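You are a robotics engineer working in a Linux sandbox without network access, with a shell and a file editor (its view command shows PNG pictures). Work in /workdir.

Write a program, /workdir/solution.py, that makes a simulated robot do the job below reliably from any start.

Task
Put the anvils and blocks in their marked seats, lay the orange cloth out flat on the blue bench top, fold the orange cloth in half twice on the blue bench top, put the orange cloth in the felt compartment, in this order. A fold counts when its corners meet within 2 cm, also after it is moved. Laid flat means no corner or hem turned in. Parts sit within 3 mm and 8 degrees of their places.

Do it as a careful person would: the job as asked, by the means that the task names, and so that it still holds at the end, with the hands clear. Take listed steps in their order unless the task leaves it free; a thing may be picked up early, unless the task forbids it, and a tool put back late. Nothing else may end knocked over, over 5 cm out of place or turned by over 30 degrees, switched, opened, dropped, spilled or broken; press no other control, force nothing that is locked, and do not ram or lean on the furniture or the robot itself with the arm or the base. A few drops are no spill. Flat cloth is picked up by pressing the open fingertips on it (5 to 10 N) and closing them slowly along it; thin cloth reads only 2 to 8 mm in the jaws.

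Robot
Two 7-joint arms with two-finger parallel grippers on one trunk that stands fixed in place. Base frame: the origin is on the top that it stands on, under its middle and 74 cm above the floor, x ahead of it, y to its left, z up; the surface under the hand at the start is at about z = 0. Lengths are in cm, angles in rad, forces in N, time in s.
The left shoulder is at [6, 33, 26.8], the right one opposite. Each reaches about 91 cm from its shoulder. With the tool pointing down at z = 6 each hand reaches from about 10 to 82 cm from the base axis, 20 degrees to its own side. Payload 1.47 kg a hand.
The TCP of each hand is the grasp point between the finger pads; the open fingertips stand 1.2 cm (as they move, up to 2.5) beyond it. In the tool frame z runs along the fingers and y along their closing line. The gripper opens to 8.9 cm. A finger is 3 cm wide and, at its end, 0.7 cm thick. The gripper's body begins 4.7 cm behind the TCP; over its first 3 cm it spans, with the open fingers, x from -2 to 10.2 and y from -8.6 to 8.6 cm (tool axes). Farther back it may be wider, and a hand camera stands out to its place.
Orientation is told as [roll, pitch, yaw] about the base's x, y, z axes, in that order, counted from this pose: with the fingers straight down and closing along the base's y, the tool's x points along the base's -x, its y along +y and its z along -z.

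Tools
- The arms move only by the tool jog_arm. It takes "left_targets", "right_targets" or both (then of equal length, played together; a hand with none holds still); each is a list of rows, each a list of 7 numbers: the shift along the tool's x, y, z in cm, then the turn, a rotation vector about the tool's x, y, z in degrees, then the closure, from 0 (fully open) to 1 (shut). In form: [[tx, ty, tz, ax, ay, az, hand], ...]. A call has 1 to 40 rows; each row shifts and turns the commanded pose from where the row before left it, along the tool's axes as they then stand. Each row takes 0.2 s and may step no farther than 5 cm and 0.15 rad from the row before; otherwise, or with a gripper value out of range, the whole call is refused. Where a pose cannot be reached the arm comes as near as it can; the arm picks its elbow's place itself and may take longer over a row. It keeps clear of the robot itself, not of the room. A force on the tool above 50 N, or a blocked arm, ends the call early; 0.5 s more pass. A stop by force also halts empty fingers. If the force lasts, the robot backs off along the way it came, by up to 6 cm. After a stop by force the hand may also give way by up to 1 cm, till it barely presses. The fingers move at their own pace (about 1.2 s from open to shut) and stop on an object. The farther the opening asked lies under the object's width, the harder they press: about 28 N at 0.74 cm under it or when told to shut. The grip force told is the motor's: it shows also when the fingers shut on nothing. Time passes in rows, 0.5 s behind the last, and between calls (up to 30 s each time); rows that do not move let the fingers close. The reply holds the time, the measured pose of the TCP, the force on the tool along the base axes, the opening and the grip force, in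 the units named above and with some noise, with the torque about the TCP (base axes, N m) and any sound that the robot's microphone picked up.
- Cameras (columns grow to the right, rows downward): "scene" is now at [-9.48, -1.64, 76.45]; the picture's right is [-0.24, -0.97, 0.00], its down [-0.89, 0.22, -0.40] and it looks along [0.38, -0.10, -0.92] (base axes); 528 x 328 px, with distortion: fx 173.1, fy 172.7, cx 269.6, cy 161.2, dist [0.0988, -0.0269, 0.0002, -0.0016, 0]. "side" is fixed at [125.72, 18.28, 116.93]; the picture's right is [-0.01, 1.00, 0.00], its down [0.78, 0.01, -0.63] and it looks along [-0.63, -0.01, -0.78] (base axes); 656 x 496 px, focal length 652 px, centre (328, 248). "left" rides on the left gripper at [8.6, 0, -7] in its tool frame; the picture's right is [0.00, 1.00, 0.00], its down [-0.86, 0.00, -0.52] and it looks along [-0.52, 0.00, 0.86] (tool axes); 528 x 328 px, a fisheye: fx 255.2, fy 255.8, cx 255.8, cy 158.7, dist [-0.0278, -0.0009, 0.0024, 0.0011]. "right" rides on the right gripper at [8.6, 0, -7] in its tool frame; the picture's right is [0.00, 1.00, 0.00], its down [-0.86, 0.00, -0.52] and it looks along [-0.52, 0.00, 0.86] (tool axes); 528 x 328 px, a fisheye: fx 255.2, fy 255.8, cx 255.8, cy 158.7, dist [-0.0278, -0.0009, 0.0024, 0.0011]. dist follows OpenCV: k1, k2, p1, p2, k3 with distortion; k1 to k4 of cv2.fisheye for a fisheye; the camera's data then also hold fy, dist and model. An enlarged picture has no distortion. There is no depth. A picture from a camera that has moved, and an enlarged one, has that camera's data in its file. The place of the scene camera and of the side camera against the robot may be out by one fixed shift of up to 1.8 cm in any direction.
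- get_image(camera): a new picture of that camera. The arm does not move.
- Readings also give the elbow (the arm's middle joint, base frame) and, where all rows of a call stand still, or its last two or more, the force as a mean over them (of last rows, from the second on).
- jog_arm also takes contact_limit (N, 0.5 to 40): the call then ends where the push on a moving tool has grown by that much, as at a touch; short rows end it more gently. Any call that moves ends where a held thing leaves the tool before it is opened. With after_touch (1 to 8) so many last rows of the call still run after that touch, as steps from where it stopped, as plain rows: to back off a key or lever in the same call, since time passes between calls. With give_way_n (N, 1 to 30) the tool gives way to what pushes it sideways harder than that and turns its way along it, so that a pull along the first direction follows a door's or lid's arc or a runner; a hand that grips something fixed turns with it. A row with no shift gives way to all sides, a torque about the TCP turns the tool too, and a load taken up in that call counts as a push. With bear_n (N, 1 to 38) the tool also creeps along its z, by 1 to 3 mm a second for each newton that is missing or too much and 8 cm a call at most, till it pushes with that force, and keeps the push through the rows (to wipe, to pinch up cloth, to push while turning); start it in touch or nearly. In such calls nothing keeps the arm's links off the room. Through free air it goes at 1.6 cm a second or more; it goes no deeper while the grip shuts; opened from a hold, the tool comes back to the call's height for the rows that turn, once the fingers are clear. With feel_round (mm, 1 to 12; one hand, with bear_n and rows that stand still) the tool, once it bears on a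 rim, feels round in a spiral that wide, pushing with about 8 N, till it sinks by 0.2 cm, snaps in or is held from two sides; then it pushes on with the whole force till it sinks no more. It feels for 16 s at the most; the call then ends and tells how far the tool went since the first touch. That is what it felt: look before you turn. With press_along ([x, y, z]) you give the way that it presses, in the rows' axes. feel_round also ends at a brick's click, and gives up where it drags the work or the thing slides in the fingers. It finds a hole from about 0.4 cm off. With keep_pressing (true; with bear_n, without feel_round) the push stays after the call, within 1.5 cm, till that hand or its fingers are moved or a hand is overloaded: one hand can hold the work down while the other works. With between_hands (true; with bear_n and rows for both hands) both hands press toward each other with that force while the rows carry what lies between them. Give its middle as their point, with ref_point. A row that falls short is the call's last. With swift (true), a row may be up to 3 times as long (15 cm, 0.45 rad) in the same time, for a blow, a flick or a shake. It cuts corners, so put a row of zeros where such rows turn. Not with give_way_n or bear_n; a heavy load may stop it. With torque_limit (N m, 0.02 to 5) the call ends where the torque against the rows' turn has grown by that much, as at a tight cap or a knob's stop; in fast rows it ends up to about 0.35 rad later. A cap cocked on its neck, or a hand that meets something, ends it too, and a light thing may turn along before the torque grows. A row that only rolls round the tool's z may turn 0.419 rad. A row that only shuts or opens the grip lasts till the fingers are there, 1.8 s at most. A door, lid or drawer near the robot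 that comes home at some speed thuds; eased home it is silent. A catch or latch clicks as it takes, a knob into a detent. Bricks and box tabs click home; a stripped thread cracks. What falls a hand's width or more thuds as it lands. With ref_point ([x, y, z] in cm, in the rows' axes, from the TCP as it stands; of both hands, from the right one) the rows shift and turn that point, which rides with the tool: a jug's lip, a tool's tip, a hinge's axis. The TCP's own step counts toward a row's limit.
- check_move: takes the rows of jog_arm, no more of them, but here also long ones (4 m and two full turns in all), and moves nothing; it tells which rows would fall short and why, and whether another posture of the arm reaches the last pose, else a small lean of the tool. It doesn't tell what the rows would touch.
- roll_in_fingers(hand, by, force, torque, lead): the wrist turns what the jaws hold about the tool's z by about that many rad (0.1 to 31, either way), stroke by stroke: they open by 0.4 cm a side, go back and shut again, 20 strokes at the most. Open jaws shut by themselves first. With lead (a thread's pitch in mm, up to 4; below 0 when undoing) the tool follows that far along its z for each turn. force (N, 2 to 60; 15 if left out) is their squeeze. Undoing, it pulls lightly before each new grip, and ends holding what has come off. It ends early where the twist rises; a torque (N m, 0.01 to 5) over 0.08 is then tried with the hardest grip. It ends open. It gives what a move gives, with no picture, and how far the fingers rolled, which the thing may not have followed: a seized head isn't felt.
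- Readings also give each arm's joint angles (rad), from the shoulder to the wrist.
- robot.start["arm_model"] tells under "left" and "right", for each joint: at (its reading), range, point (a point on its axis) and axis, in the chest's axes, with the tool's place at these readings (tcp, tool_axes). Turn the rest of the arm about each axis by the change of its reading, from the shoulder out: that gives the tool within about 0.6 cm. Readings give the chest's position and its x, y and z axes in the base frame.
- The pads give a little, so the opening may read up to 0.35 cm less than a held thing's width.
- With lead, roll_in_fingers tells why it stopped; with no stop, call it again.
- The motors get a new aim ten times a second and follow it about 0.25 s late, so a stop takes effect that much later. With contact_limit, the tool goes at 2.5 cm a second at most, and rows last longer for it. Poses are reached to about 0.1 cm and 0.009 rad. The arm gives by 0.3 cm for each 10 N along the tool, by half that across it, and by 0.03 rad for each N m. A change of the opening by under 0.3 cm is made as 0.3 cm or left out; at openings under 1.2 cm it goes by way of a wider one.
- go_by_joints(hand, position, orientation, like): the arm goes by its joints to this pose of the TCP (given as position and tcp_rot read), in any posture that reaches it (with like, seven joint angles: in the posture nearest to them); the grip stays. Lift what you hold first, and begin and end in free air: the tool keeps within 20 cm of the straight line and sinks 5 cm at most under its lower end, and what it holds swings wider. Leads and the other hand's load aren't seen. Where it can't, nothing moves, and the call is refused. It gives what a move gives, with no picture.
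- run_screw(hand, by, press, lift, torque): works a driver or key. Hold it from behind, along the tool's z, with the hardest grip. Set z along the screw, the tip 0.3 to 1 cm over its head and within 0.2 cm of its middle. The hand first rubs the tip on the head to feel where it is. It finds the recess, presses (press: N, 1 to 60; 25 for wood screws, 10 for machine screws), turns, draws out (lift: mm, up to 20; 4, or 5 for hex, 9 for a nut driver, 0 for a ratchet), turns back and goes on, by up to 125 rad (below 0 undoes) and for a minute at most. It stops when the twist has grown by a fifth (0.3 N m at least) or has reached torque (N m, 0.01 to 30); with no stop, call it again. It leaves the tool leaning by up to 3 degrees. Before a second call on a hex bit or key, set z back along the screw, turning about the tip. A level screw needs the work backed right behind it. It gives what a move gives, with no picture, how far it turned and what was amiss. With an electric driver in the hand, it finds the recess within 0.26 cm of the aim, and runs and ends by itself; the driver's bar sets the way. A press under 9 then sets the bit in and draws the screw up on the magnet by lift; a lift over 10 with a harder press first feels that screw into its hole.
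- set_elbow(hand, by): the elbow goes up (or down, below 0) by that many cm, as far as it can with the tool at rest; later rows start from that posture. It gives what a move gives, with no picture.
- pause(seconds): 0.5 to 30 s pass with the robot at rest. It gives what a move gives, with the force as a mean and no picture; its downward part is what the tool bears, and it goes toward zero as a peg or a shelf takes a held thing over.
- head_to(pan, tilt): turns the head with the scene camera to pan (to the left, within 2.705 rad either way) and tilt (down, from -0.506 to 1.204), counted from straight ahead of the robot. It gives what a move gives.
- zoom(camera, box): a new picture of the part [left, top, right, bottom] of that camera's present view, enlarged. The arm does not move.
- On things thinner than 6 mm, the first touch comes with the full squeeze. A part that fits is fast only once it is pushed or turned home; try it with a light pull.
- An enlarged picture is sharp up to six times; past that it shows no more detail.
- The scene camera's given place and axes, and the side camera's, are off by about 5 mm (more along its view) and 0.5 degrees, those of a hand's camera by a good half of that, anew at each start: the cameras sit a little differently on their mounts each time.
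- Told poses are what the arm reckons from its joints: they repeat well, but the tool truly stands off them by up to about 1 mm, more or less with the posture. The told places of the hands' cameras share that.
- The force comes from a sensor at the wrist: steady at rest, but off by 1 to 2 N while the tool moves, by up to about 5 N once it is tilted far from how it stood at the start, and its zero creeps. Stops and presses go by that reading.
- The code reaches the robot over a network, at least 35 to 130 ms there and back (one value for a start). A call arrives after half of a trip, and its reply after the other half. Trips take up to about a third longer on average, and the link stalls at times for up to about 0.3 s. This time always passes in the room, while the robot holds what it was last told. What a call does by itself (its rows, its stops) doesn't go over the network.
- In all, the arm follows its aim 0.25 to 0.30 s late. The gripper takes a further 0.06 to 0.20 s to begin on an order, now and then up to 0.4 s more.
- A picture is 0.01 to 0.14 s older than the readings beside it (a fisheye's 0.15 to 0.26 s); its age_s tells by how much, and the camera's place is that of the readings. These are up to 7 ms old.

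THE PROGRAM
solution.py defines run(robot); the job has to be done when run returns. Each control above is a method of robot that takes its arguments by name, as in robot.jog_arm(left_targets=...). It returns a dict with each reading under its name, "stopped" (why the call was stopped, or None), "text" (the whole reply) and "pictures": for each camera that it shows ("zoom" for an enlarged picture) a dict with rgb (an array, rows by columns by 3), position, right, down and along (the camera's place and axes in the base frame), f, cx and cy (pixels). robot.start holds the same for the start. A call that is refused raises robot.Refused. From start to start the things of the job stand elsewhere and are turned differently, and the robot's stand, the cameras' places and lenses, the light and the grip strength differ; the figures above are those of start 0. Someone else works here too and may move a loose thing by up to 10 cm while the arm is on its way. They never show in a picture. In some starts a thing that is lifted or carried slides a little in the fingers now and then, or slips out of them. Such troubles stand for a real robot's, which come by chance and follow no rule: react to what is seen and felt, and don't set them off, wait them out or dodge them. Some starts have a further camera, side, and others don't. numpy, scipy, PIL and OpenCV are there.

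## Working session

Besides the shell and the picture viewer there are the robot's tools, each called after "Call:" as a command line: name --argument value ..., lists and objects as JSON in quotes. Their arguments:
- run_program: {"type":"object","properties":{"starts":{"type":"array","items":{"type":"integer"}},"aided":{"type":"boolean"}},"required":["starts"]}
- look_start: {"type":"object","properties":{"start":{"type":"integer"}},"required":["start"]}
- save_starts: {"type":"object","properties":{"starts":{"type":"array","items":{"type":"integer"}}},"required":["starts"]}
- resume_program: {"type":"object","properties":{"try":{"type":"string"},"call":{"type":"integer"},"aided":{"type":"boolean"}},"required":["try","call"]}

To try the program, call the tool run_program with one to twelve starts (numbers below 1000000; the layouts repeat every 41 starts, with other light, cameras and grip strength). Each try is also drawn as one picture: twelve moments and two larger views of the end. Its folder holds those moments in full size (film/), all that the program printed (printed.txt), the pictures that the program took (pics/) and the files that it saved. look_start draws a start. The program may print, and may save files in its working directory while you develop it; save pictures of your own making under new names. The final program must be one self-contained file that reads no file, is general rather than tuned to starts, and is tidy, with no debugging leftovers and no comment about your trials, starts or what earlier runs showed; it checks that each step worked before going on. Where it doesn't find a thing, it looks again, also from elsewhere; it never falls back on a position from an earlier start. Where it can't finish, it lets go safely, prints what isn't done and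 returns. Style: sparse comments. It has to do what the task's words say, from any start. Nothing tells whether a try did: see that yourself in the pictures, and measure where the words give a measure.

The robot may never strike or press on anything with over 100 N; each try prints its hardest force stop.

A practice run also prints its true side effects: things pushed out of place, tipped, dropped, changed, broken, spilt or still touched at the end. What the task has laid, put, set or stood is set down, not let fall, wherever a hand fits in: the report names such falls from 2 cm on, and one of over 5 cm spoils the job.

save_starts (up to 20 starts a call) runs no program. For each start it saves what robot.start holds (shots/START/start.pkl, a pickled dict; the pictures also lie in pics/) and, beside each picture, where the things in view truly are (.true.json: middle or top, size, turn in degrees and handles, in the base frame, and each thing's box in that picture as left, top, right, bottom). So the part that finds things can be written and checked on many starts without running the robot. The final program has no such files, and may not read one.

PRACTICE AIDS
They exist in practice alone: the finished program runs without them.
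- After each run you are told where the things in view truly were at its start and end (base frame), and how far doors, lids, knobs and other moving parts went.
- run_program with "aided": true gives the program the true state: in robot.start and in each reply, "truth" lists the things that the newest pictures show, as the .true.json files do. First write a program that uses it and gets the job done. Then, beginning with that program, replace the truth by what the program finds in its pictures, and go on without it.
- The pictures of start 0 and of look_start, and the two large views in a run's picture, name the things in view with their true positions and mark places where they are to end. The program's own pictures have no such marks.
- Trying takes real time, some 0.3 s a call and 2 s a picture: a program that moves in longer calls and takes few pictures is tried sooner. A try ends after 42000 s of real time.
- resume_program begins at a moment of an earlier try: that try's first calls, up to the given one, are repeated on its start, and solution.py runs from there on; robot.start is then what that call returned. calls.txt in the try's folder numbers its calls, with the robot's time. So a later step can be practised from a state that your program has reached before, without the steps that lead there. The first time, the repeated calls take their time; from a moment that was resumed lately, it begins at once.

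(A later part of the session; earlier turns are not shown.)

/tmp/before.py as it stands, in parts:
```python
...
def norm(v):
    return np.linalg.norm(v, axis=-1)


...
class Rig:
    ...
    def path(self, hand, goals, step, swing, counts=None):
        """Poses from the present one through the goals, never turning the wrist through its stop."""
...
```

Call:
run_program --starts '[1000,1001,1002,1003,1004,1005,1006,1007,1008,1009,1010,1011]'

```text
start 1000: the program ran to its end; ended at 612 s after 264 calls; force stops 0; side effects: none; picture: runs/064_start1000/film.png
truly, at the start (base frame, cm): flat anvil middle [52.3, -8.5, 1.8], turned -79.0 degrees; vee anvil middle [38.0, -16.8, 3.5], turned 45.0 degrees; steel hardness block middle [37.2, -24.2, 1.7], turned -76.0 degrees; brass hardness block middle [42.6, -12.2, 2.1], turned 45.0 degrees; orange cloth middle [64.1, 26.7, 1.9], its own corners [[57.6, 24.3, 2.6], [62.7, 34.2, 2.4], [63.6, 31.3, 4.7], [62.9, 20.4, 0.1]], 26% lying open; blue bench top top [31.8, 15.6, 0.0], turned 45.0 degrees; felt compartment top [25.6, 0.5, 1.8], turned 45.0 degrees; anvil case middle [27.6, -1.5, 2.7], turned 45.0 degrees; anvil case work board middle [30.1, -3.9, 1.7], turned 45.0 degrees
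truly, at the end (base frame, cm): flat anvil middle [29.3, -14.5, 4.0], turned -93.0 degrees; vee anvil middle [33.2, -10.6, 4.3], turned 44.0 degrees; steel hardness block middle [36.7, -6.6, 4.4], turned 45.0 degrees; brass hardness block middle [40.4, -3.0, 4.4], turned 46.0 degrees; orange cloth middle [24.4, 0.0, 2.2], its own corners [[34.8, 0.8, 1.9], [34.7, 0.2, 2.2], [34.7, 0.7, 2.4], [34.8, 1.3, 1.9]], 25% lying open; blue bench top top [31.8, 15.6, 0.0], turned 45.0 degrees; felt compartment top [25.6, 0.6, 1.8], turned 45.0 degrees
The parts are seated and the folded cloth is in the felt compartment.

start 1001: the program ran to its end; ended at 801 s after 338 calls; force stops 0; side effects: none; picture: runs/064_start1001/film.png
truly, at the start (base frame, cm): flat anvil middle [49.4, -5.6, 3.0], turned -79.0 degrees; vee anvil middle [38.0, -16.8, 3.5], turned 45.0 degrees; steel hardness block middle [31.8, -25.5, 1.8], turned -94.0 degrees; brass hardness block middle [42.6, -12.2, 2.1], turned 45.0 degrees; orange cloth middle [54.9, 28.6, 2.2], its own corners [[47.0, 27.2, 1.3], [54.2, 37.1, 2.4], [53.7, 32.8, 5.4], [55.8, 16.7, 0.1]], 25% lying open; blue bench top top [31.8, 15.6, 0.0], turned 45.0 degrees; felt compartment top [25.6, 0.5, 1.8], turned 45.0 degrees; anvil case middle [27.6, -1.5, 2.7], turned 45.0 degrees; anvil case work board middle [30.1, -3.9, 1.7], turned 45.0 degrees
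truly, at the end (base frame, cm): flat anvil middle [29.3, -14.5, 4.0], turned -37.0 degrees; vee anvil middle [33.2, -10.7, 4.3], turned 44.0 degrees; steel hardness block middle [36.8, -6.7, 4.4], turned 45.0 degrees; brass hardness block middle [40.4, -3.0, 4.4], turned 44.0 degrees; orange cloth middle [25.1, 0.3, 2.0], its own corners [[35.2, 0.7, 2.4], [35.7, 0.9, 2.1], [35.8, 0.4, 2.1], [35.7, 0.4, 1.9]], 27% lying open; blue bench top top [31.8, 15.6, 0.0], turned 45.0 degrees; felt compartment top [25.6, 0.5, 1.8], turned 45.0 degrees
the fingers did not get round the brass block; trying again
the cloth's corners do not meet; trying again
the cloth's corners do not meet; trying again
The parts are seated and the folded cloth is in the felt compartment.

start 1002: the program ran to its end; ended at 1986 s after 780 calls; force stops 0; side effects: none; picture: runs/064_start1002/film.png
truly, at the start (base frame, cm): flat anvil middle [52.3, -8.8, 1.8], turned -25.0 degrees; vee anvil middle [38.0, -16.8, 3.5], turned 45.0 degrees; steel hardness block middle [33.6, -25.2, 2.1], turned 163.0 degrees; brass hardness block middle [46.2, -11.5, 2.1], turned 38.0 degrees; orange cloth middle [53.5, 24.8, 2.1], its own corners [[46.2, 26.6, 0.8], [54.9, 36.7, 1.4], [50.6, 29.6, 5.7], [51.6, 11.9, 0.1]], 24% lying open; blue bench top top [31.8, 15.6, 0.0], turned 45.0 degrees; felt compartment top [25.6, 0.5, 1.8], turned 45.0 degrees; anvil case middle [27.6, -1.5, 2.7], turned 45.0 degrees; anvil case work board middle [30.1, -3.9, 1.7], turned 45.0 degrees
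truly, at the end (base frame, cm): flat anvil middle [29.4, -14.5, 4.0], turned -40.0 degrees; vee anvil middle [33.3, -10.6, 4.3], turned 44.0 degrees; steel hardness block middle [36.9, -6.6, 4.4], turned 46.0 degrees; brass hardness block middle [40.6, -3.0, 4.4], turned 45.0 degrees; orange cloth middle [24.8, 0.1, 2.4], its own corners [[34.4, -0.1, 1.9], [33.7, -0.3, 2.1], [34.6, -0.2, 2.1], [34.4, 0.0, 1.9]], 24% lying open; blue bench top top [31.8, 15.6, 0.0], turned 45.0 degrees; felt compartment top [25.7, 0.5, 1.8], turned 45.0 degrees
the fingers did not get down to the bench; trying again
the fingers did not catch the cloth; trying again
the fingers did not catch the cloth; trying again
the cloth's corners do not meet; trying again
The parts are seated and the folded cloth is in the felt compartment.

start 1003: the program ran to its end; ended at 2264 s after 921 calls; force stops 0; side effects: anvil cloth on the floor; picture: runs/064_start1003/film.png
truly, at the start (base frame, cm): flat anvil middle [49.5, -6.0, 3.0], turned 73.0 degrees; vee anvil middle [38.0, -16.8, 3.5], turned 45.0 degrees; steel hardness block middle [32.2, -22.1, 2.1], turned 163.0 degrees; brass hardness block middle [42.6, -12.2, 2.1], turned 45.0 degrees; orange cloth middle [64.7, 22.7, 2.3], its own corners [[57.8, 21.5, 2.6], [65.6, 28.2, 1.7], [62.1, 29.2, 4.5], [62.2, 15.9, 0.1]], 20% lying open; blue bench top top [31.8, 15.6, 0.0], turned 45.0 degrees; felt compartment top [25.6, 0.5, 1.8], turned 45.0 degrees; anvil case middle [27.6, -1.5, 2.7], turned 45.0 degrees; anvil case work board middle [30.1, -3.9, 1.7], turned 45.0 degrees
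truly, at the end (base frame, cm): flat anvil middle [29.3, -14.5, 4.0], turned 118.0 degrees; vee anvil middle [33.2, -10.7, 4.3], turned 45.0 degrees; steel hardness block middle [36.8, -6.7, 4.4], turned 45.0 degrees; brass hardness block middle [40.4, -3.1, 4.4], turned 45.0 degrees; orange cloth middle [30.9, -37.1, -73.0], its own corners [[17.6, -48.0, -73.4], [35.1, -29.8, -72.9], [40.7, -25.6, -73.6], [24.7, -48.3, -73.5]], 37% lying open; blue bench top top [31.8, 15.6, 0.0], turned 45.0 degrees; felt compartment top [25.6, 0.5, 1.8], turned 45.0 degrees
the cloth's corners do not meet; trying again
the cloth's corners do not meet; trying again
the fingers did not catch the cloth; trying again
the fingers did not catch the cloth; trying again
Stopped: the cloth was not found. Not done: laying the cloth out flat, folding it twice, putting it in the felt compartment.

start 1004: the program ran to its end; ended at 1045 s after 443 calls; force stops 0; side effects: none; picture: runs/064_start1004/film.png
truly, at the start (base frame, cm): flat anvil middle [52.4, -8.6, 1.8], turned 168.0 degrees; vee anvil middle [39.7, -19.1, 3.4], turned -10.0 degrees; steel hardness block middle [35.1, -26.5, 1.6], turned 167.0 degrees; brass hardness block middle [42.6, -12.2, 2.1], turned 45.0 degrees; orange cloth middle [54.9, 24.3, 1.9], its own corners [[48.7, 21.3, 2.5], [54.1, 32.1, 0.1], [56.1, 32.3, 0.5], [52.5, 14.4, 0.1]], 27% lying open; blue bench top top [31.8, 15.6, 0.0], turned 45.0 degrees; felt compartment top [25.6, 0.5, 1.8], turned 45.0 degrees; anvil case middle [27.6, -1.5, 2.7], turned 45.0 degrees; anvil case work board middle [30.1, -3.9, 1.7], turned 45.0 degrees
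truly, at the end (base frame, cm): flat anvil middle [29.3, -14.5, 4.0], turned 159.0 degrees; vee anvil middle [33.2, -10.6, 4.3], turned 44.0 degrees; steel hardness block middle [36.8, -6.7, 4.4], turned 45.0 degrees; brass hardness block middle [40.5, -3.0, 4.4], turned 45.0 degrees; orange cloth middle [24.9, 0.3, 2.1], its own corners [[35.5, 0.9, 2.0], [35.0, 0.5, 2.6], [34.8, 0.6, 2.9], [35.6, 0.9, 1.9]], 26% lying open; blue bench top top [31.8, 15.6, 0.0], turned 45.0 degrees; felt compartment top [25.6, 0.6, 1.8], turned 45.0 degrees
the fingers did not get round the brass block; trying again
there was no free way to grip the brass block; trying again
there was no free way to grip the brass block; trying again
the fingers did not catch the cloth; trying again
the cloth's corners do not meet; trying again
the fingers did not catch the cloth; trying again
the fingers did not catch the cloth; trying again
The parts are seated and the folded cloth is in the felt compartment.

start 1005: the program ran to its end; ended at 607 s after 257 calls; force stops 0; side effects: none; picture: runs/064_start1005/film.png
truly, at the start (base frame, cm): flat anvil middle [50.6, -11.2, 1.7], turned 75.0 degrees; vee anvil middle [38.0, -16.8, 3.5], turned 45.0 degrees; steel hardness block middle [35.3, -23.3, 2.1], turned -106.0 degrees; brass hardness block middle [42.6, -12.2, 2.1], turned 45.0 degrees; orange cloth middle [57.7, 22.9, 2.2], its own corners [[49.6, 25.4, 0.8], [57.3, 32.3, 1.5], [57.6, 26.7, 6.6], [53.3, 14.0, 0.1]], 24% lying open; blue bench top top [31.8, 15.6, 0.0], turned 45.0 degrees; felt compartment top [25.6, 0.5, 1.8], turned 45.0 degrees; anvil case middle [27.6, -1.5, 2.7], turned 45.0 degrees; anvil case work board middle [30.1, -3.9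, 1.7], turned 45.0 degrees
truly, at the end (base frame, cm): flat anvil middle [29.4, -14.6, 4.0], turned 85.0 degrees; vee anvil middle [33.2, -10.7, 4.3], turned 44.0 degrees; steel hardness block middle [36.9, -6.7, 4.4], turned 45.0 degrees; brass hardness block middle [40.5, -3.1, 4.4], turned 45.0 degrees; orange cloth middle [25.5, 0.3, 2.2], its own corners [[35.6, 0.5, 2.4], [35.2, 1.3, 2.1], [35.4, 1.8, 2.0], [35.8, 1.7, 1.9]], 25% lying open; blue bench top top [31.8, 15.6, 0.0], turned 45.0 degrees; felt compartment top [25.7, 0.5, 1.8], turned 45.0 degrees
the fingers did not catch the cloth; trying again
the fingers did not catch the cloth; trying again
The parts are seated and the folded cloth is in the felt compartment.

start 1006: the program ran to its end; ended at 2060 s after 850 calls; force stops 0; side effects: none; picture: runs/064_start1006/film.png
truly, at the start (base frame, cm): flat anvil middle [45.7, -16.2, 1.6], turned 62.0 degrees; vee anvil middle [30.9, -23.8, 3.5], turned 45.0 degrees; steel hardness block middle [26.2, -29.5, 2.1], turned 12.0 degrees; brass hardness block middle [38.8, -20.4, 2.1], turned 39.0 degrees; orange cloth middle [51.7, 15.5, 2.2], its own corners [[44.2, 17.2, 0.4], [56.2, 23.8, 1.3], [50.1, 22.5, 4.5], [49.0, 7.4, 0.1]], 23% lying open; blue bench top top [24.7, 8.5, 0.0], turned 45.0 degrees; felt compartment top [18.6, -6.5, 1.8], turned 45.0 degrees; anvil case middle [20.6, -8.6, 2.7], turned 45.0 degrees; anvil case work board middle [23.0, -11.0, 1.7], turned 45.0 degrees
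truly, at the end (base frame, cm): flat anvil middle [22.2, -21.6, 4.0], turned 3.0 degrees; vee anvil middle [26.1, -17.8, 4.3], turned 44.0 degrees; steel hardness block middle [29.7, -13.8, 4.4], turned 45.0 degrees; brass hardness block middle [33.4, -10.2, 4.4], turned 45.0 degrees; orange cloth middle [18.7, -6.7, 2.3], its own corners [[28.9, -6.4, 1.9], [28.6, -6.0, 1.9], [28.6, -6.2, 2.0], [28.1, -6.2, 2.2]], 25% lying open; blue bench top top [24.7, 8.5, 0.0], turned 45.0 degrees; felt compartment top [18.6, -6.6, 1.8], turned 45.0 degrees
the cloth's corners do not meet; trying again
the cloth's corners do not meet; trying again
the cloth's corners do not meet; trying again
the cloth's corners do not meet; trying again
the cloth's layers do not lie evenly; trying again
the fingers did not get down to the bench; trying again
the fingers did not catch the cloth; trying again
the cloth's corners do not meet; trying again
The parts are seated and the folded cloth is in the felt compartment.

start 1007: the program ran to its end; ended at 2130 s after 852 calls; force stops 0; side effects: none; picture: runs/064_start1007/film.png
truly, at the start (base frame, cm): flat anvil middle [51.4, -7.6, 3.0], turned -41.0 degrees; vee anvil middle [38.0, -16.8, 3.5], turned 45.0 degrees; steel hardness block middle [31.3, -23.3, 2.1], turned -95.0 degrees; brass hardness block middle [43.7, -19.0, 0.9], turned -50.0 degrees; orange cloth middle [59.2, 21.3, 2.1], its own corners [[52.1, 24.6, 2.3], [59.8, 30.2, 1.5], [60.0, 24.7, 5.6], [55.1, 12.5, 0.1]], 25% lying open; blue bench top top [31.8, 15.6, 0.0], turned 45.0 degrees; felt compartment top [25.6, 0.5, 1.8], turned 45.0 degrees; anvil case middle [27.6, -1.5, 2.7], turned 45.0 degrees; anvil case work board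 middle [30.1, -3.9, 1.7], turned 45.0 degrees
truly, at the end (base frame, cm): flat anvil middle [29.3, -14.5, 4.0], turned -58.0 degrees; vee anvil middle [33.2, -10.7, 4.3], turned 45.0 degrees; steel hardness block middle [36.9, -6.6, 4.4], turned 45.0 degrees; brass hardness block middle [40.5, -2.9, 4.4], turned 45.0 degrees; orange cloth middle [24.9, -0.2, 2.3], its own corners [[35.0, 0.4, 2.9], [34.1, 0.0, 2.7], [35.6, 0.2, 1.9], [35.0, 0.7, 2.9]], 25% lying open; blue bench top top [31.8, 15.6, 0.0], turned 45.0 degrees; felt compartment top [25.7, 0.6, 1.8], turned 45.0 degrees
the fingers did not catch the cloth; trying again
the fingers did not catch the cloth; trying again
the fingers did not catch the cloth; trying again
the fingers did not get down to the bench; trying again
the cloth's corners do not meet; trying again
the right hand did not catch the cloth's corner; trying again
the cloth's corners do not meet; trying again
The parts are seated and the folded cloth is in the felt compartment.

start 1008: the program ran to its end; ended at 745 s after 313 calls; force stops 0; side effects: none; picture: runs/064_start1008/film.png
truly, at the start (base frame, cm): flat anvil middle [51.5, -12.3, 1.6], turned 41.0 degrees; vee anvil middle [38.0, -16.8, 3.5], turned 45.0 degrees; steel hardness block middle [34.9, -22.0, 2.1], turned 166.0 degrees; brass hardness block middle [42.6, -12.2, 2.1], turned 45.0 degrees; orange cloth middle [57.8, 25.5, 2.3], its own corners [[50.9, 29.0, 2.0], [62.8, 33.6, 2.1], [56.6, 31.5, 5.8], [53.2, 17.5, 0.1]], 23% lying open; blue bench top top [31.8, 15.6, 0.0], turned 45.0 degrees; felt compartment top [25.6, 0.5, 1.8], turned 45.0 degrees; anvil case middle [27.6, -1.5, 2.7], turned 45.0 degrees; anvil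 case work board middle [30.1, -3.9, 1.7], turned 45.0 degrees
truly, at the end (base frame, cm): flat anvil middle [29.3, -14.6, 4.0], turned 108.0 degrees; vee anvil middle [33.2, -10.7, 4.3], turned 44.0 degrees; steel hardness block middle [36.8, -6.8, 4.4], turned 45.0 degrees; brass hardness block middle [40.5, -3.1, 4.4], turned 45.0 degrees; orange cloth middle [24.9, 0.3, 2.2], its own corners [[34.7, 0.6, 2.6], [35.0, 1.3, 2.1], [35.4, 0.8, 2.0], [35.5, 0.0, 2.0]], 26% lying open; blue bench top top [31.8, 15.6, 0.0], turned 45.0 degrees; felt compartment top [25.7, 0.5, 1.8], turned 45.0 degrees
The parts are seated and the folded cloth is in the felt compartment.

start 1009: the program ran to its end; ended at 4973 s after 2033 calls; force stops 0; side effects: none; picture: runs/064_start1009/film.png
truly, at the start (base frame, cm): flat anvil middle [49.1, -2.7, 1.8], turned 138.0 degrees; vee anvil middle [42.0, -19.1, 2.1], turned 57.0 degrees; steel hardness block middle [30.2, -24.6, 1.7], turned -90.0 degrees; brass hardness block middle [42.6, -12.2, 2.1], turned 45.0 degrees; orange cloth middle [57.1, 23.7, 2.1], its own corners [[48.9, 24.1, 0.2], [59.1, 31.2, 0.1], [55.1, 30.2, 4.7], [56.1, 14.7, 0.1]], 24% lying open; blue bench top top [31.8, 15.6, 0.0], turned 45.0 degrees; felt compartment top [25.6, 0.5, 1.8], turned 45.0 degrees; anvil case middle [27.6, -1.5, 2.7], turned 45.0 degrees; anvil case work board middle [30.1, -3.9, 1.7], turned 45.0 degrees
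truly, at the end (base frame, cm): flat anvil middle [29.3, -14.5, 4.0], turned 122.0 degrees; vee anvil middle [33.2, -10.7, 4.3], turned 45.0 degrees; steel hardness block middle [36.8, -6.6, 4.4], turned 45.0 degrees; brass hardness block middle [40.5, -3.0, 4.4], turned 45.0 degrees; orange cloth middle [25.1, 0.1, 2.2], its own corners [[35.7, 0.3, 2.3], [34.8, 0.5, 2.4], [36.1, 1.1, 1.9], [35.6, 1.2, 2.4]], 25% lying open; blue bench top top [31.8, 15.6, 0.0], turned 45.0 degrees; felt compartment top [25.7, 0.5, 1.8], turned 45.0 degrees
the fingers did not catch the cloth; trying again
the fingers did not catch the cloth; trying again
one of the cloth's corners was not in the jaws; trying again
the cloth's corners do not meet; trying again
the fingers did not catch the cloth; trying again
the cloth did not stay in the fingers; trying again
the cloth's corners do not meet; trying again
the cloth's layers do not lie evenly; trying again
the fingers did not catch the cloth; trying again
the cloth's corners do not meet; trying again
the cloth's corners do not meet; trying again
the cloth's corners do not meet; trying again
the fingers did not catch the cloth; trying again
the cloth's layers do not lie evenly; trying again
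the cloth's corners do not meet; trying again
the cloth's corners do not meet; trying again
the fingers did not catch the cloth; trying again
the cloth's corners do not meet; trying again
the cloth's corners do not meet; trying again
the cloth's corners do not meet; trying again
the cloth's corners do not meet; trying again
the cloth's corners do not meet; trying again
The parts are seated and the folded cloth is in the felt compartment.

start 1010: the program ran to its end; ended at 4695 s after 1893 calls; force stops 0; side effects: none; picture: runs/064_start1010/film.png
truly, at the start (base frame, cm): flat anvil middle [47.2, -7.6, 3.2], turned 45.0 degrees; vee anvil middle [38.0, -16.8, 3.5], turned 45.0 degrees; steel hardness block middle [35.4, -25.8, 1.7], turned 51.0 degrees; brass hardness block middle [42.6, -12.2, 2.1], turned 45.0 degrees; orange cloth middle [53.8, 28.4, 2.0], its own corners [[45.9, 27.4, 0.5], [52.7, 37.1, 2.3], [53.2, 32.9, 4.3], [52.6, 17.9, 0.1]], 26% lying open; blue bench top top [31.8, 15.6, 0.0], turned 45.0 degrees; felt compartment top [25.6, 0.5, 1.8], turned 45.0 degrees; anvil case middle [27.6, -1.5, 2.7], turned 45.0 degrees; anvil case work board middle [30.1, -3.9, 1.7], turned 45.0 degrees
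truly, at the end (base frame, cm): flat anvil middle [29.4, -14.4, 4.0], turned 30.0 degrees; vee anvil middle [33.2, -10.6, 4.3], turned 45.0 degrees; steel hardness block middle [36.7, -6.6, 4.4], turned 45.0 degrees; brass hardness block middle [40.4, -2.8, 4.4], turned 45.0 degrees; orange cloth middle [24.9, 0.7, 2.3], its own corners [[35.0, 0.7, 2.6], [35.4, 0.4, 1.9], [34.9, 0.0, 2.0], [34.9, 0.0, 2.5]], 26% lying open; blue bench top top [31.8, 15.6, 0.0], turned 45.0 degrees; felt compartment top [25.6, 0.6, 1.8], turned 45.0 degrees
the vee anvil did not stay in the fingers; trying again
the cloth's corners do not meet; trying again
the cloth's layers do not lie evenly; trying again
the fingers did not catch the cloth; trying again
the fingers did not catch the cloth; trying again
the cloth's corners do not meet; trying again
the fingers did not catch the cloth; trying again
the cloth's corners do not meet; trying again
the cloth's free end would not lie straight; trying again
the fingers did not catch the cloth; trying again
the cloth's corners do not meet; trying again
the cloth's corners do not meet; trying again
the cloth's corners do not meet; trying again
the cloth's corners do not meet; trying again
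the cloth's corners do not meet; trying again
the cloth's corners do not meet; trying again
the fingers did not catch the cloth; trying again
the cloth's corners do not meet; trying again
the fingers did not catch the cloth; trying again
the cloth's corners do not meet; trying again
The parts are seated and the folded cloth is in the felt compartment.

start 1011: the program ran to its end; ended at 1562 s after 657 calls; force stops 0; side effects: none; picture: runs/064_start1011/film.png
truly, at the start (base frame, cm): flat anvil middle [49.3, -5.6, 3.0], turned 130.0 degrees; vee anvil middle [38.0, -16.8, 3.5], turned 45.0 degrees; steel hardness block middle [33.4, -21.4, 2.1], turned 45.0 degrees; brass hardness block middle [45.1, -13.7, 2.1], turned 146.0 degrees; orange cloth middle [63.1, 21.8, 2.3], its own corners [[55.1, 24.1, 1.3], [65.5, 32.6, 2.2], [61.2, 29.1, 4.8], [60.9, 10.4, 0.1]], 24% lying open; blue bench top top [31.8, 15.6, 0.0], turned 45.0 degrees; felt compartment top [25.6, 0.5, 1.8], turned 45.0 degrees; anvil case middle [27.6, -1.5, 2.7], turned 45.0 degrees; anvil case work board middle [30.1, -3.9, 1.7], turned 45.0 degrees
truly, at the end (base frame, cm): flat anvil middle [29.4, -14.5, 4.0], turned 116.0 degrees; vee anvil middle [33.2, -10.6, 4.3], turned 44.0 degrees; steel hardness block middle [36.9, -6.7, 4.4], turned 45.0 degrees; brass hardness block middle [40.6, -3.0, 4.4], turned 45.0 degrees; orange cloth middle [25.3, 0.4, 2.2], its own corners [[36.3, 0.6, 1.9], [35.7, 1.1, 1.9], [35.9, 0.6, 2.0], [35.0, 0.9, 2.2]], 26% lying open; blue bench top top [31.8, 15.6, 0.0], turned 45.0 degrees; felt compartment top [25.7, 0.5, 1.8], turned 45.0 degrees
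the steel block is no longer where it was; trying again
the cloth's corners do not meet; trying again
the fingers did not catch the cloth; trying again
the cloth's corners do not meet; trying again
the cloth's corners do not meet; trying again
the fingers did not catch the cloth; trying again
the fingers did not catch the cloth; trying again
The parts are seated and the folded cloth is in the felt compartment.
```

```bash
cd /workdir; python - <<'E'
import numpy as np, itertools
C={1000:[[34.8,0.8,1.9],[34.7,0.2,2.2],[34.7,0.7,2.4],[34.8,1.3,1.9]],
1001:[[35.2,0.7,2.4],[35.7,0.9,2.1],[35.8,0.4,2.1],[35.7,0.4,1.9]],
1002:[[34.4,-0.1,1.9],[33.7,-0.3,2.1],[34.6,-0.2,2.1],[34.4,0.0,1.9]],
1004:[[35.5,0.9,2.0],[35.0,0.5,2.6],[34.8,0.6,2.9],[35.6,0.9,1.9]],
1005:[[35.6,0.5,2.4],[35.2,1.3,2.1],[35.4,1.8,2.0],[35.8,1.7,1.9]],
1006:[[28.9,-6.4,1.9],[28.6,-6.0,1.9],[28.6,-6.2,2.0],[28.1,-6.2,2.2]],
1007:[[35.0,0.4,2.9],[34.1,0.0,2.7],[35.6,0.2,1.9],[35.0,0.7,2.9]],
1008:[[34.7,0.6,2.6],[35.0,1.3,2.1],[35.4,0.8,2.0],[35.5,0.0,2.0]],
1009:[[35.7,0.3,2.3],[34.8,0.5,2.4],[36.1,1.1,1.9],[35.6,1.2,2.4]],
1010:[[35.0,0.7,2.6],[35.4,0.4,1.9],[34.9,0.0,2.0],[34.9,0.0,2.5]],
1011:[[36.3,0.6,1.9],[35.7,1.1,1.9],[35.9,0.6,2.0],[35.0,0.9,2.2]]}
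P={1000:[[29.3,-14.5],[33.2,-10.6],[36.7,-6.6],[40.4,-3.0]],1001:[[29.3,-14.5],[33.2,-10.7],[36.8,-6.7],[40.4,-3.0]],1002:[[29.4,-14.5],[33.3,-10.6],[36.9,-6.6],[40.6,-3.0]],
1004:[[29.3,-14.5],[33.2,-10.6],[36.8,-6.7],[40.5,-3.0]],1005:[[29.4,-14.6],[33.2,-10.7],[36.9,-6.7],[40.5,-3.1]],1006:[[22.2,-21.6],[26.1,-17.8],[29.7,-13.8],[33.4,-10.2]],
1007:[[29.3,-14.5],[33.2,-10.7],[36.9,-6.6],[40.5,-2.9]],1008:[[29.3,-14.6],[33.2,-10.7],[36.8,-6.8],[40.5,-3.1]],1009:[[29.3,-14.5],[33.2,-10.7],[36.8,-6.6],[40.5,-3.0]],
1010:[[29.4,-14.4],[33.2,-10.6],[36.7,-6.6],[40.4,-2.8]],1011:[[29.4,-14.5],[33.2,-10.6],[36.9,-6.7],[40.6,-3.0]]}
S=np.array([[-8,-10.4],[-2.6,-10.4],[2.8,-10.15],[8,-10.15]]);c=np.sqrt(.5);R=np.array([[c,-c],[c,c]])
for s in C:
    o=np.array([27.6,-1.5]) if s!=1006 else np.array([27.6,-1.5])-7.071
    print(s,'corners %.2f'%max(np.linalg.norm(np.subtract(a,b)) for a,b in itertools.combinations(C[s],2)),'parts',np.linalg.norm(P[s]-(S@R.T+o),axis=1).round(2))
E
ls runs/064_start1003; tail -60 runs/064_start1003/calls.txt | cut -c1-160; ls runs/064_start1003/pics | grep png | tail -30
```

```text
1000 corners 1.14 parts [0.01 0.13 0.11 0.04]
1001 corners 0.77 parts [0.01 0.08 0.04 0.04]
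1002 corners 0.91 parts [0.1  0.21 0.17 0.17]
1004 corners 1.32 parts [0.01 0.13 0.04 0.07]
1005 corners 1.37 parts [0.14 0.08 0.14 0.1 ]
1006 corners 0.88 parts [0.03 0.07 0.03 0.11]
1007 corners 1.71 parts [0.01 0.08 0.17 0.14]
1008 corners 1.40 parts [0.09 0.08 0.11 0.1 ]
1009 corners 1.52 parts [0.01 0.08 0.11 0.07]
1010 corners 0.93 parts [0.15 0.13 0.11 0.22]
1011 corners 1.37 parts [0.1  0.13 0.14 0.17]
calls.txt
film
film.png
pics
printed.txt
solution.py
862 2132.5 s jog_arm
863 2137.4 s jog_arm
864 2137.5 s zoom
865 2137.6 s get_image
866 2137.8 s get_image
867 2144.1 s jog_arm
868 2147.0 s jog_arm
869 2148.2 s jog_arm
870 2152.7 s jog_arm
871 2154.1 s jog_arm
872 2158.9 s jog_arm
873 2160.7 s jog_arm
874 2163.9 s jog_arm
875 2167.8 s jog_arm
876 2167.8 s zoom
877 2167.9 s get_image
878 2168.1 s get_image
879 2173.8 s jog_arm
880 2176.6 s jog_arm
881 2178.4 s jog_arm
882 2182.2 s jog_arm
883 2183.4 s jog_arm
884 2187.8 s jog_arm
885 2189.7 s jog_arm
886 2192.7 s jog_arm
887 2196.5 s jog_arm
888 2196.6 s zoom
889 2196.7 s get_image
890 2196.9 s get_image
891 2200.6 s jog_arm
892 2206.9 s jog_arm
893 2213.3 s jog_arm
894 2216.2 s jog_arm
895 2219.2 s jog_arm
896 2220.4 s jog_arm
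897 2226.3 s jog_arm
898 2227.9 s go_by_joints
899 2228.0 s zoom
900 2228.1 s get_image
901 2228.2 s get_image
902 2230.7 s jog_arm
903 2230.8 s zoom
904 2230.9 s get_image
905 2231.1 s get_image
906 2239.9 s jog_arm
907 2242.3 s jog_arm
908 2242.4 s zoom
909 2242.5 s get_image
910 2242.7 s get_image
911 2251.6 s jog_arm
912 2254.0 s jog_arm
913 2254.1 s zoom
914 2254.2 s get_image
915 2254.3 s get_image
916 2256.8 s jog_arm
917 2256.9 s zoom
918 2257.0 s get_image
919 2257.2 s get_image
920 2260.4 s jog_arm
921 2264.1 s jog_arm
904_zoom.png
905_left.png
906_right.png
917_zoom.png
918_left.png
919_right.png
929_zoom.png
930_left.png
931_right.png
942_zoom.png
943_left.png
944_right.png
954_zoom.png
955_left.png
956_right.png
965_zoom.png
966_left.png
967_right.png
969_zoom.png
970_left.png
971_right.png
974_zoom.png
975_left.png
976_right.png
979_zoom.png
980_left.png
981_right.png
983_zoom.png
984_left.png
985_right.png
```

View /workdir/runs/064_start1003/film.png

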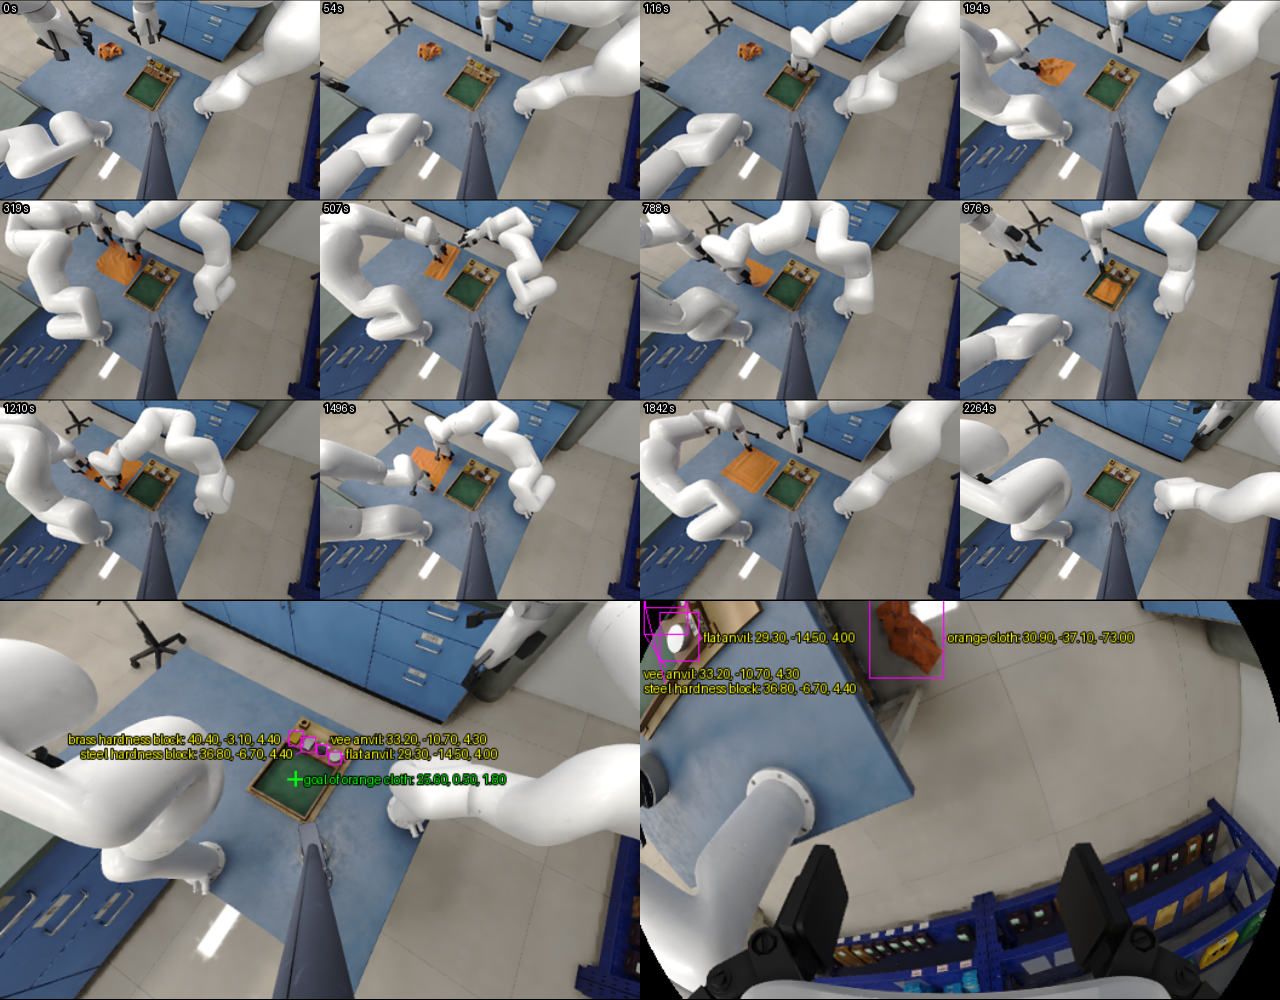

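```bash
cd /workdir; cat sheet.py; python - <<'E'
from PIL import Image, ImageDraw
import glob,os
F=sorted((int(os.path.basename(f).split('_')[0]),f) for f in glob.glob('runs/064_start1003/pics/*.png'))
F=[x for x in F if 885<=x[0]<=971]
W,H=400,300
im=Image.new('RGB',(W*3,H*((len(F)+2)//3)))
for i,(n,f) in enumerate(F):
    p=Image.open(f).convert('RGB'); p.thumbnail((W,H)); ImageDraw.Draw(p).text((3,3),os.path.basename(f),fill=(255,0,255)); im.paste(p,(i%3*W,i//3*H))
im.save('pics/m.png'); print(len(F),im.size)
E
sed -n 835,900p runs/064_start1003/calls.txt | tr '\n' ';'
```

```text
"""sheet.py RUN START lo hi [size] [cols]: contact sheet of the program's own pictures"""
import sys,glob,os,cv2,numpy as np
run,s,lo,hi=sys.argv[1],sys.argv[2],int(sys.argv[3]),int(sys.argv[4]); Z=int(sys.argv[5]) if len(sys.argv)>5 else 200; C=int(sys.argv[6]) if len(sys.argv)>6 else 8
F=sorted((int(os.path.basename(f).split('_')[0]),f) for f in glob.glob(f'runs/{run}_start{s}/pics/*zoom.png'))
F=[x for x in F if lo<=x[0]<=hi]
T=[]
for n,f in F:
    im=cv2.resize(cv2.imread(f),(Z,Z),interpolation=cv2.INTER_AREA); cv2.putText(im,str(n),(2,14),0,.5,(0,255,255),2); T.append(im)
while len(T)%C: T.append(np.zeros((Z,Z,3),np.uint8))
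cv2.imwrite('pics/m.png',np.vstack([np.hstack(T[i:i+C]) for i in range(0,len(T),C)])); print(len(F))
27 (1200, 2700)
835 2058.3 s jog_arm;836 2060.2 s jog_arm;837 2063.4 s jog_arm;838 2067.2 s jog_arm;839 2067.3 s zoom;840 2067.4 s get_image;841 2067.6 s get_image;842 2073.1 s jog_arm;843 2075.9 s jog_arm;844 2077.2 s jog_arm;845 2082.0 s jog_arm;846 2083.3 s jog_arm;847 2088.9 s jog_arm;848 2090.8 s jog_arm;849 2093.8 s jog_arm;850 2097.7 s jog_arm;851 2099.1 s go_by_joints;852 2099.2 s zoom;853 2099.3 s get_image;854 2099.5 s get_image;855 2109.3 s jog_arm;856 2111.9 s jog_arm;857 2114.8 s jog_arm;858 2116.0 s jog_arm;859 2122.6 s jog_arm;860 2127.9 s jog_arm;861 2129.3 s jog_arm;862 2132.5 s jog_arm;863 2137.4 s jog_arm;864 2137.5 s zoom;865 2137.6 s get_image;866 2137.8 s get_image;867 2144.1 s jog_arm;868 2147.0 s jog_arm;869 2148.2 s jog_arm;870 2152.7 s jog_arm;871 2154.1 s jog_arm;872 2158.9 s jog_arm;873 2160.7 s jog_arm;874 2163.9 s jog_arm;875 2167.8 s jog_arm;876 2167.8 s zoom;877 2167.9 s get_image;878 2168.1 s get_image;879 2173.8 s jog_arm;880 2176.6 s jog_arm;881 2178.4 s jog_arm;882 2182.2 s jog_arm;883 2183.4 s jog_arm;884 2187.8 s jog_arm;885 2189.7 s jog_arm;886 2192.7 s jog_arm;887 2196.5 s jog_arm;888 2196.6 s zoom;889 2196.7 s get_image;890 2196.9 s get_image;891 2200.6 s jog_arm;892 2206.9 s jog_arm;893 2213.3 s jog_arm;894 2216.2 s jog_arm;895 2219.2 s jog_arm;896 2220.4 s jog_arm;897 2226.3 s jog_arm;898 2227.9 s go_by_joints;899 2228.0 s zoom;900 2228.1 s get_image;
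```

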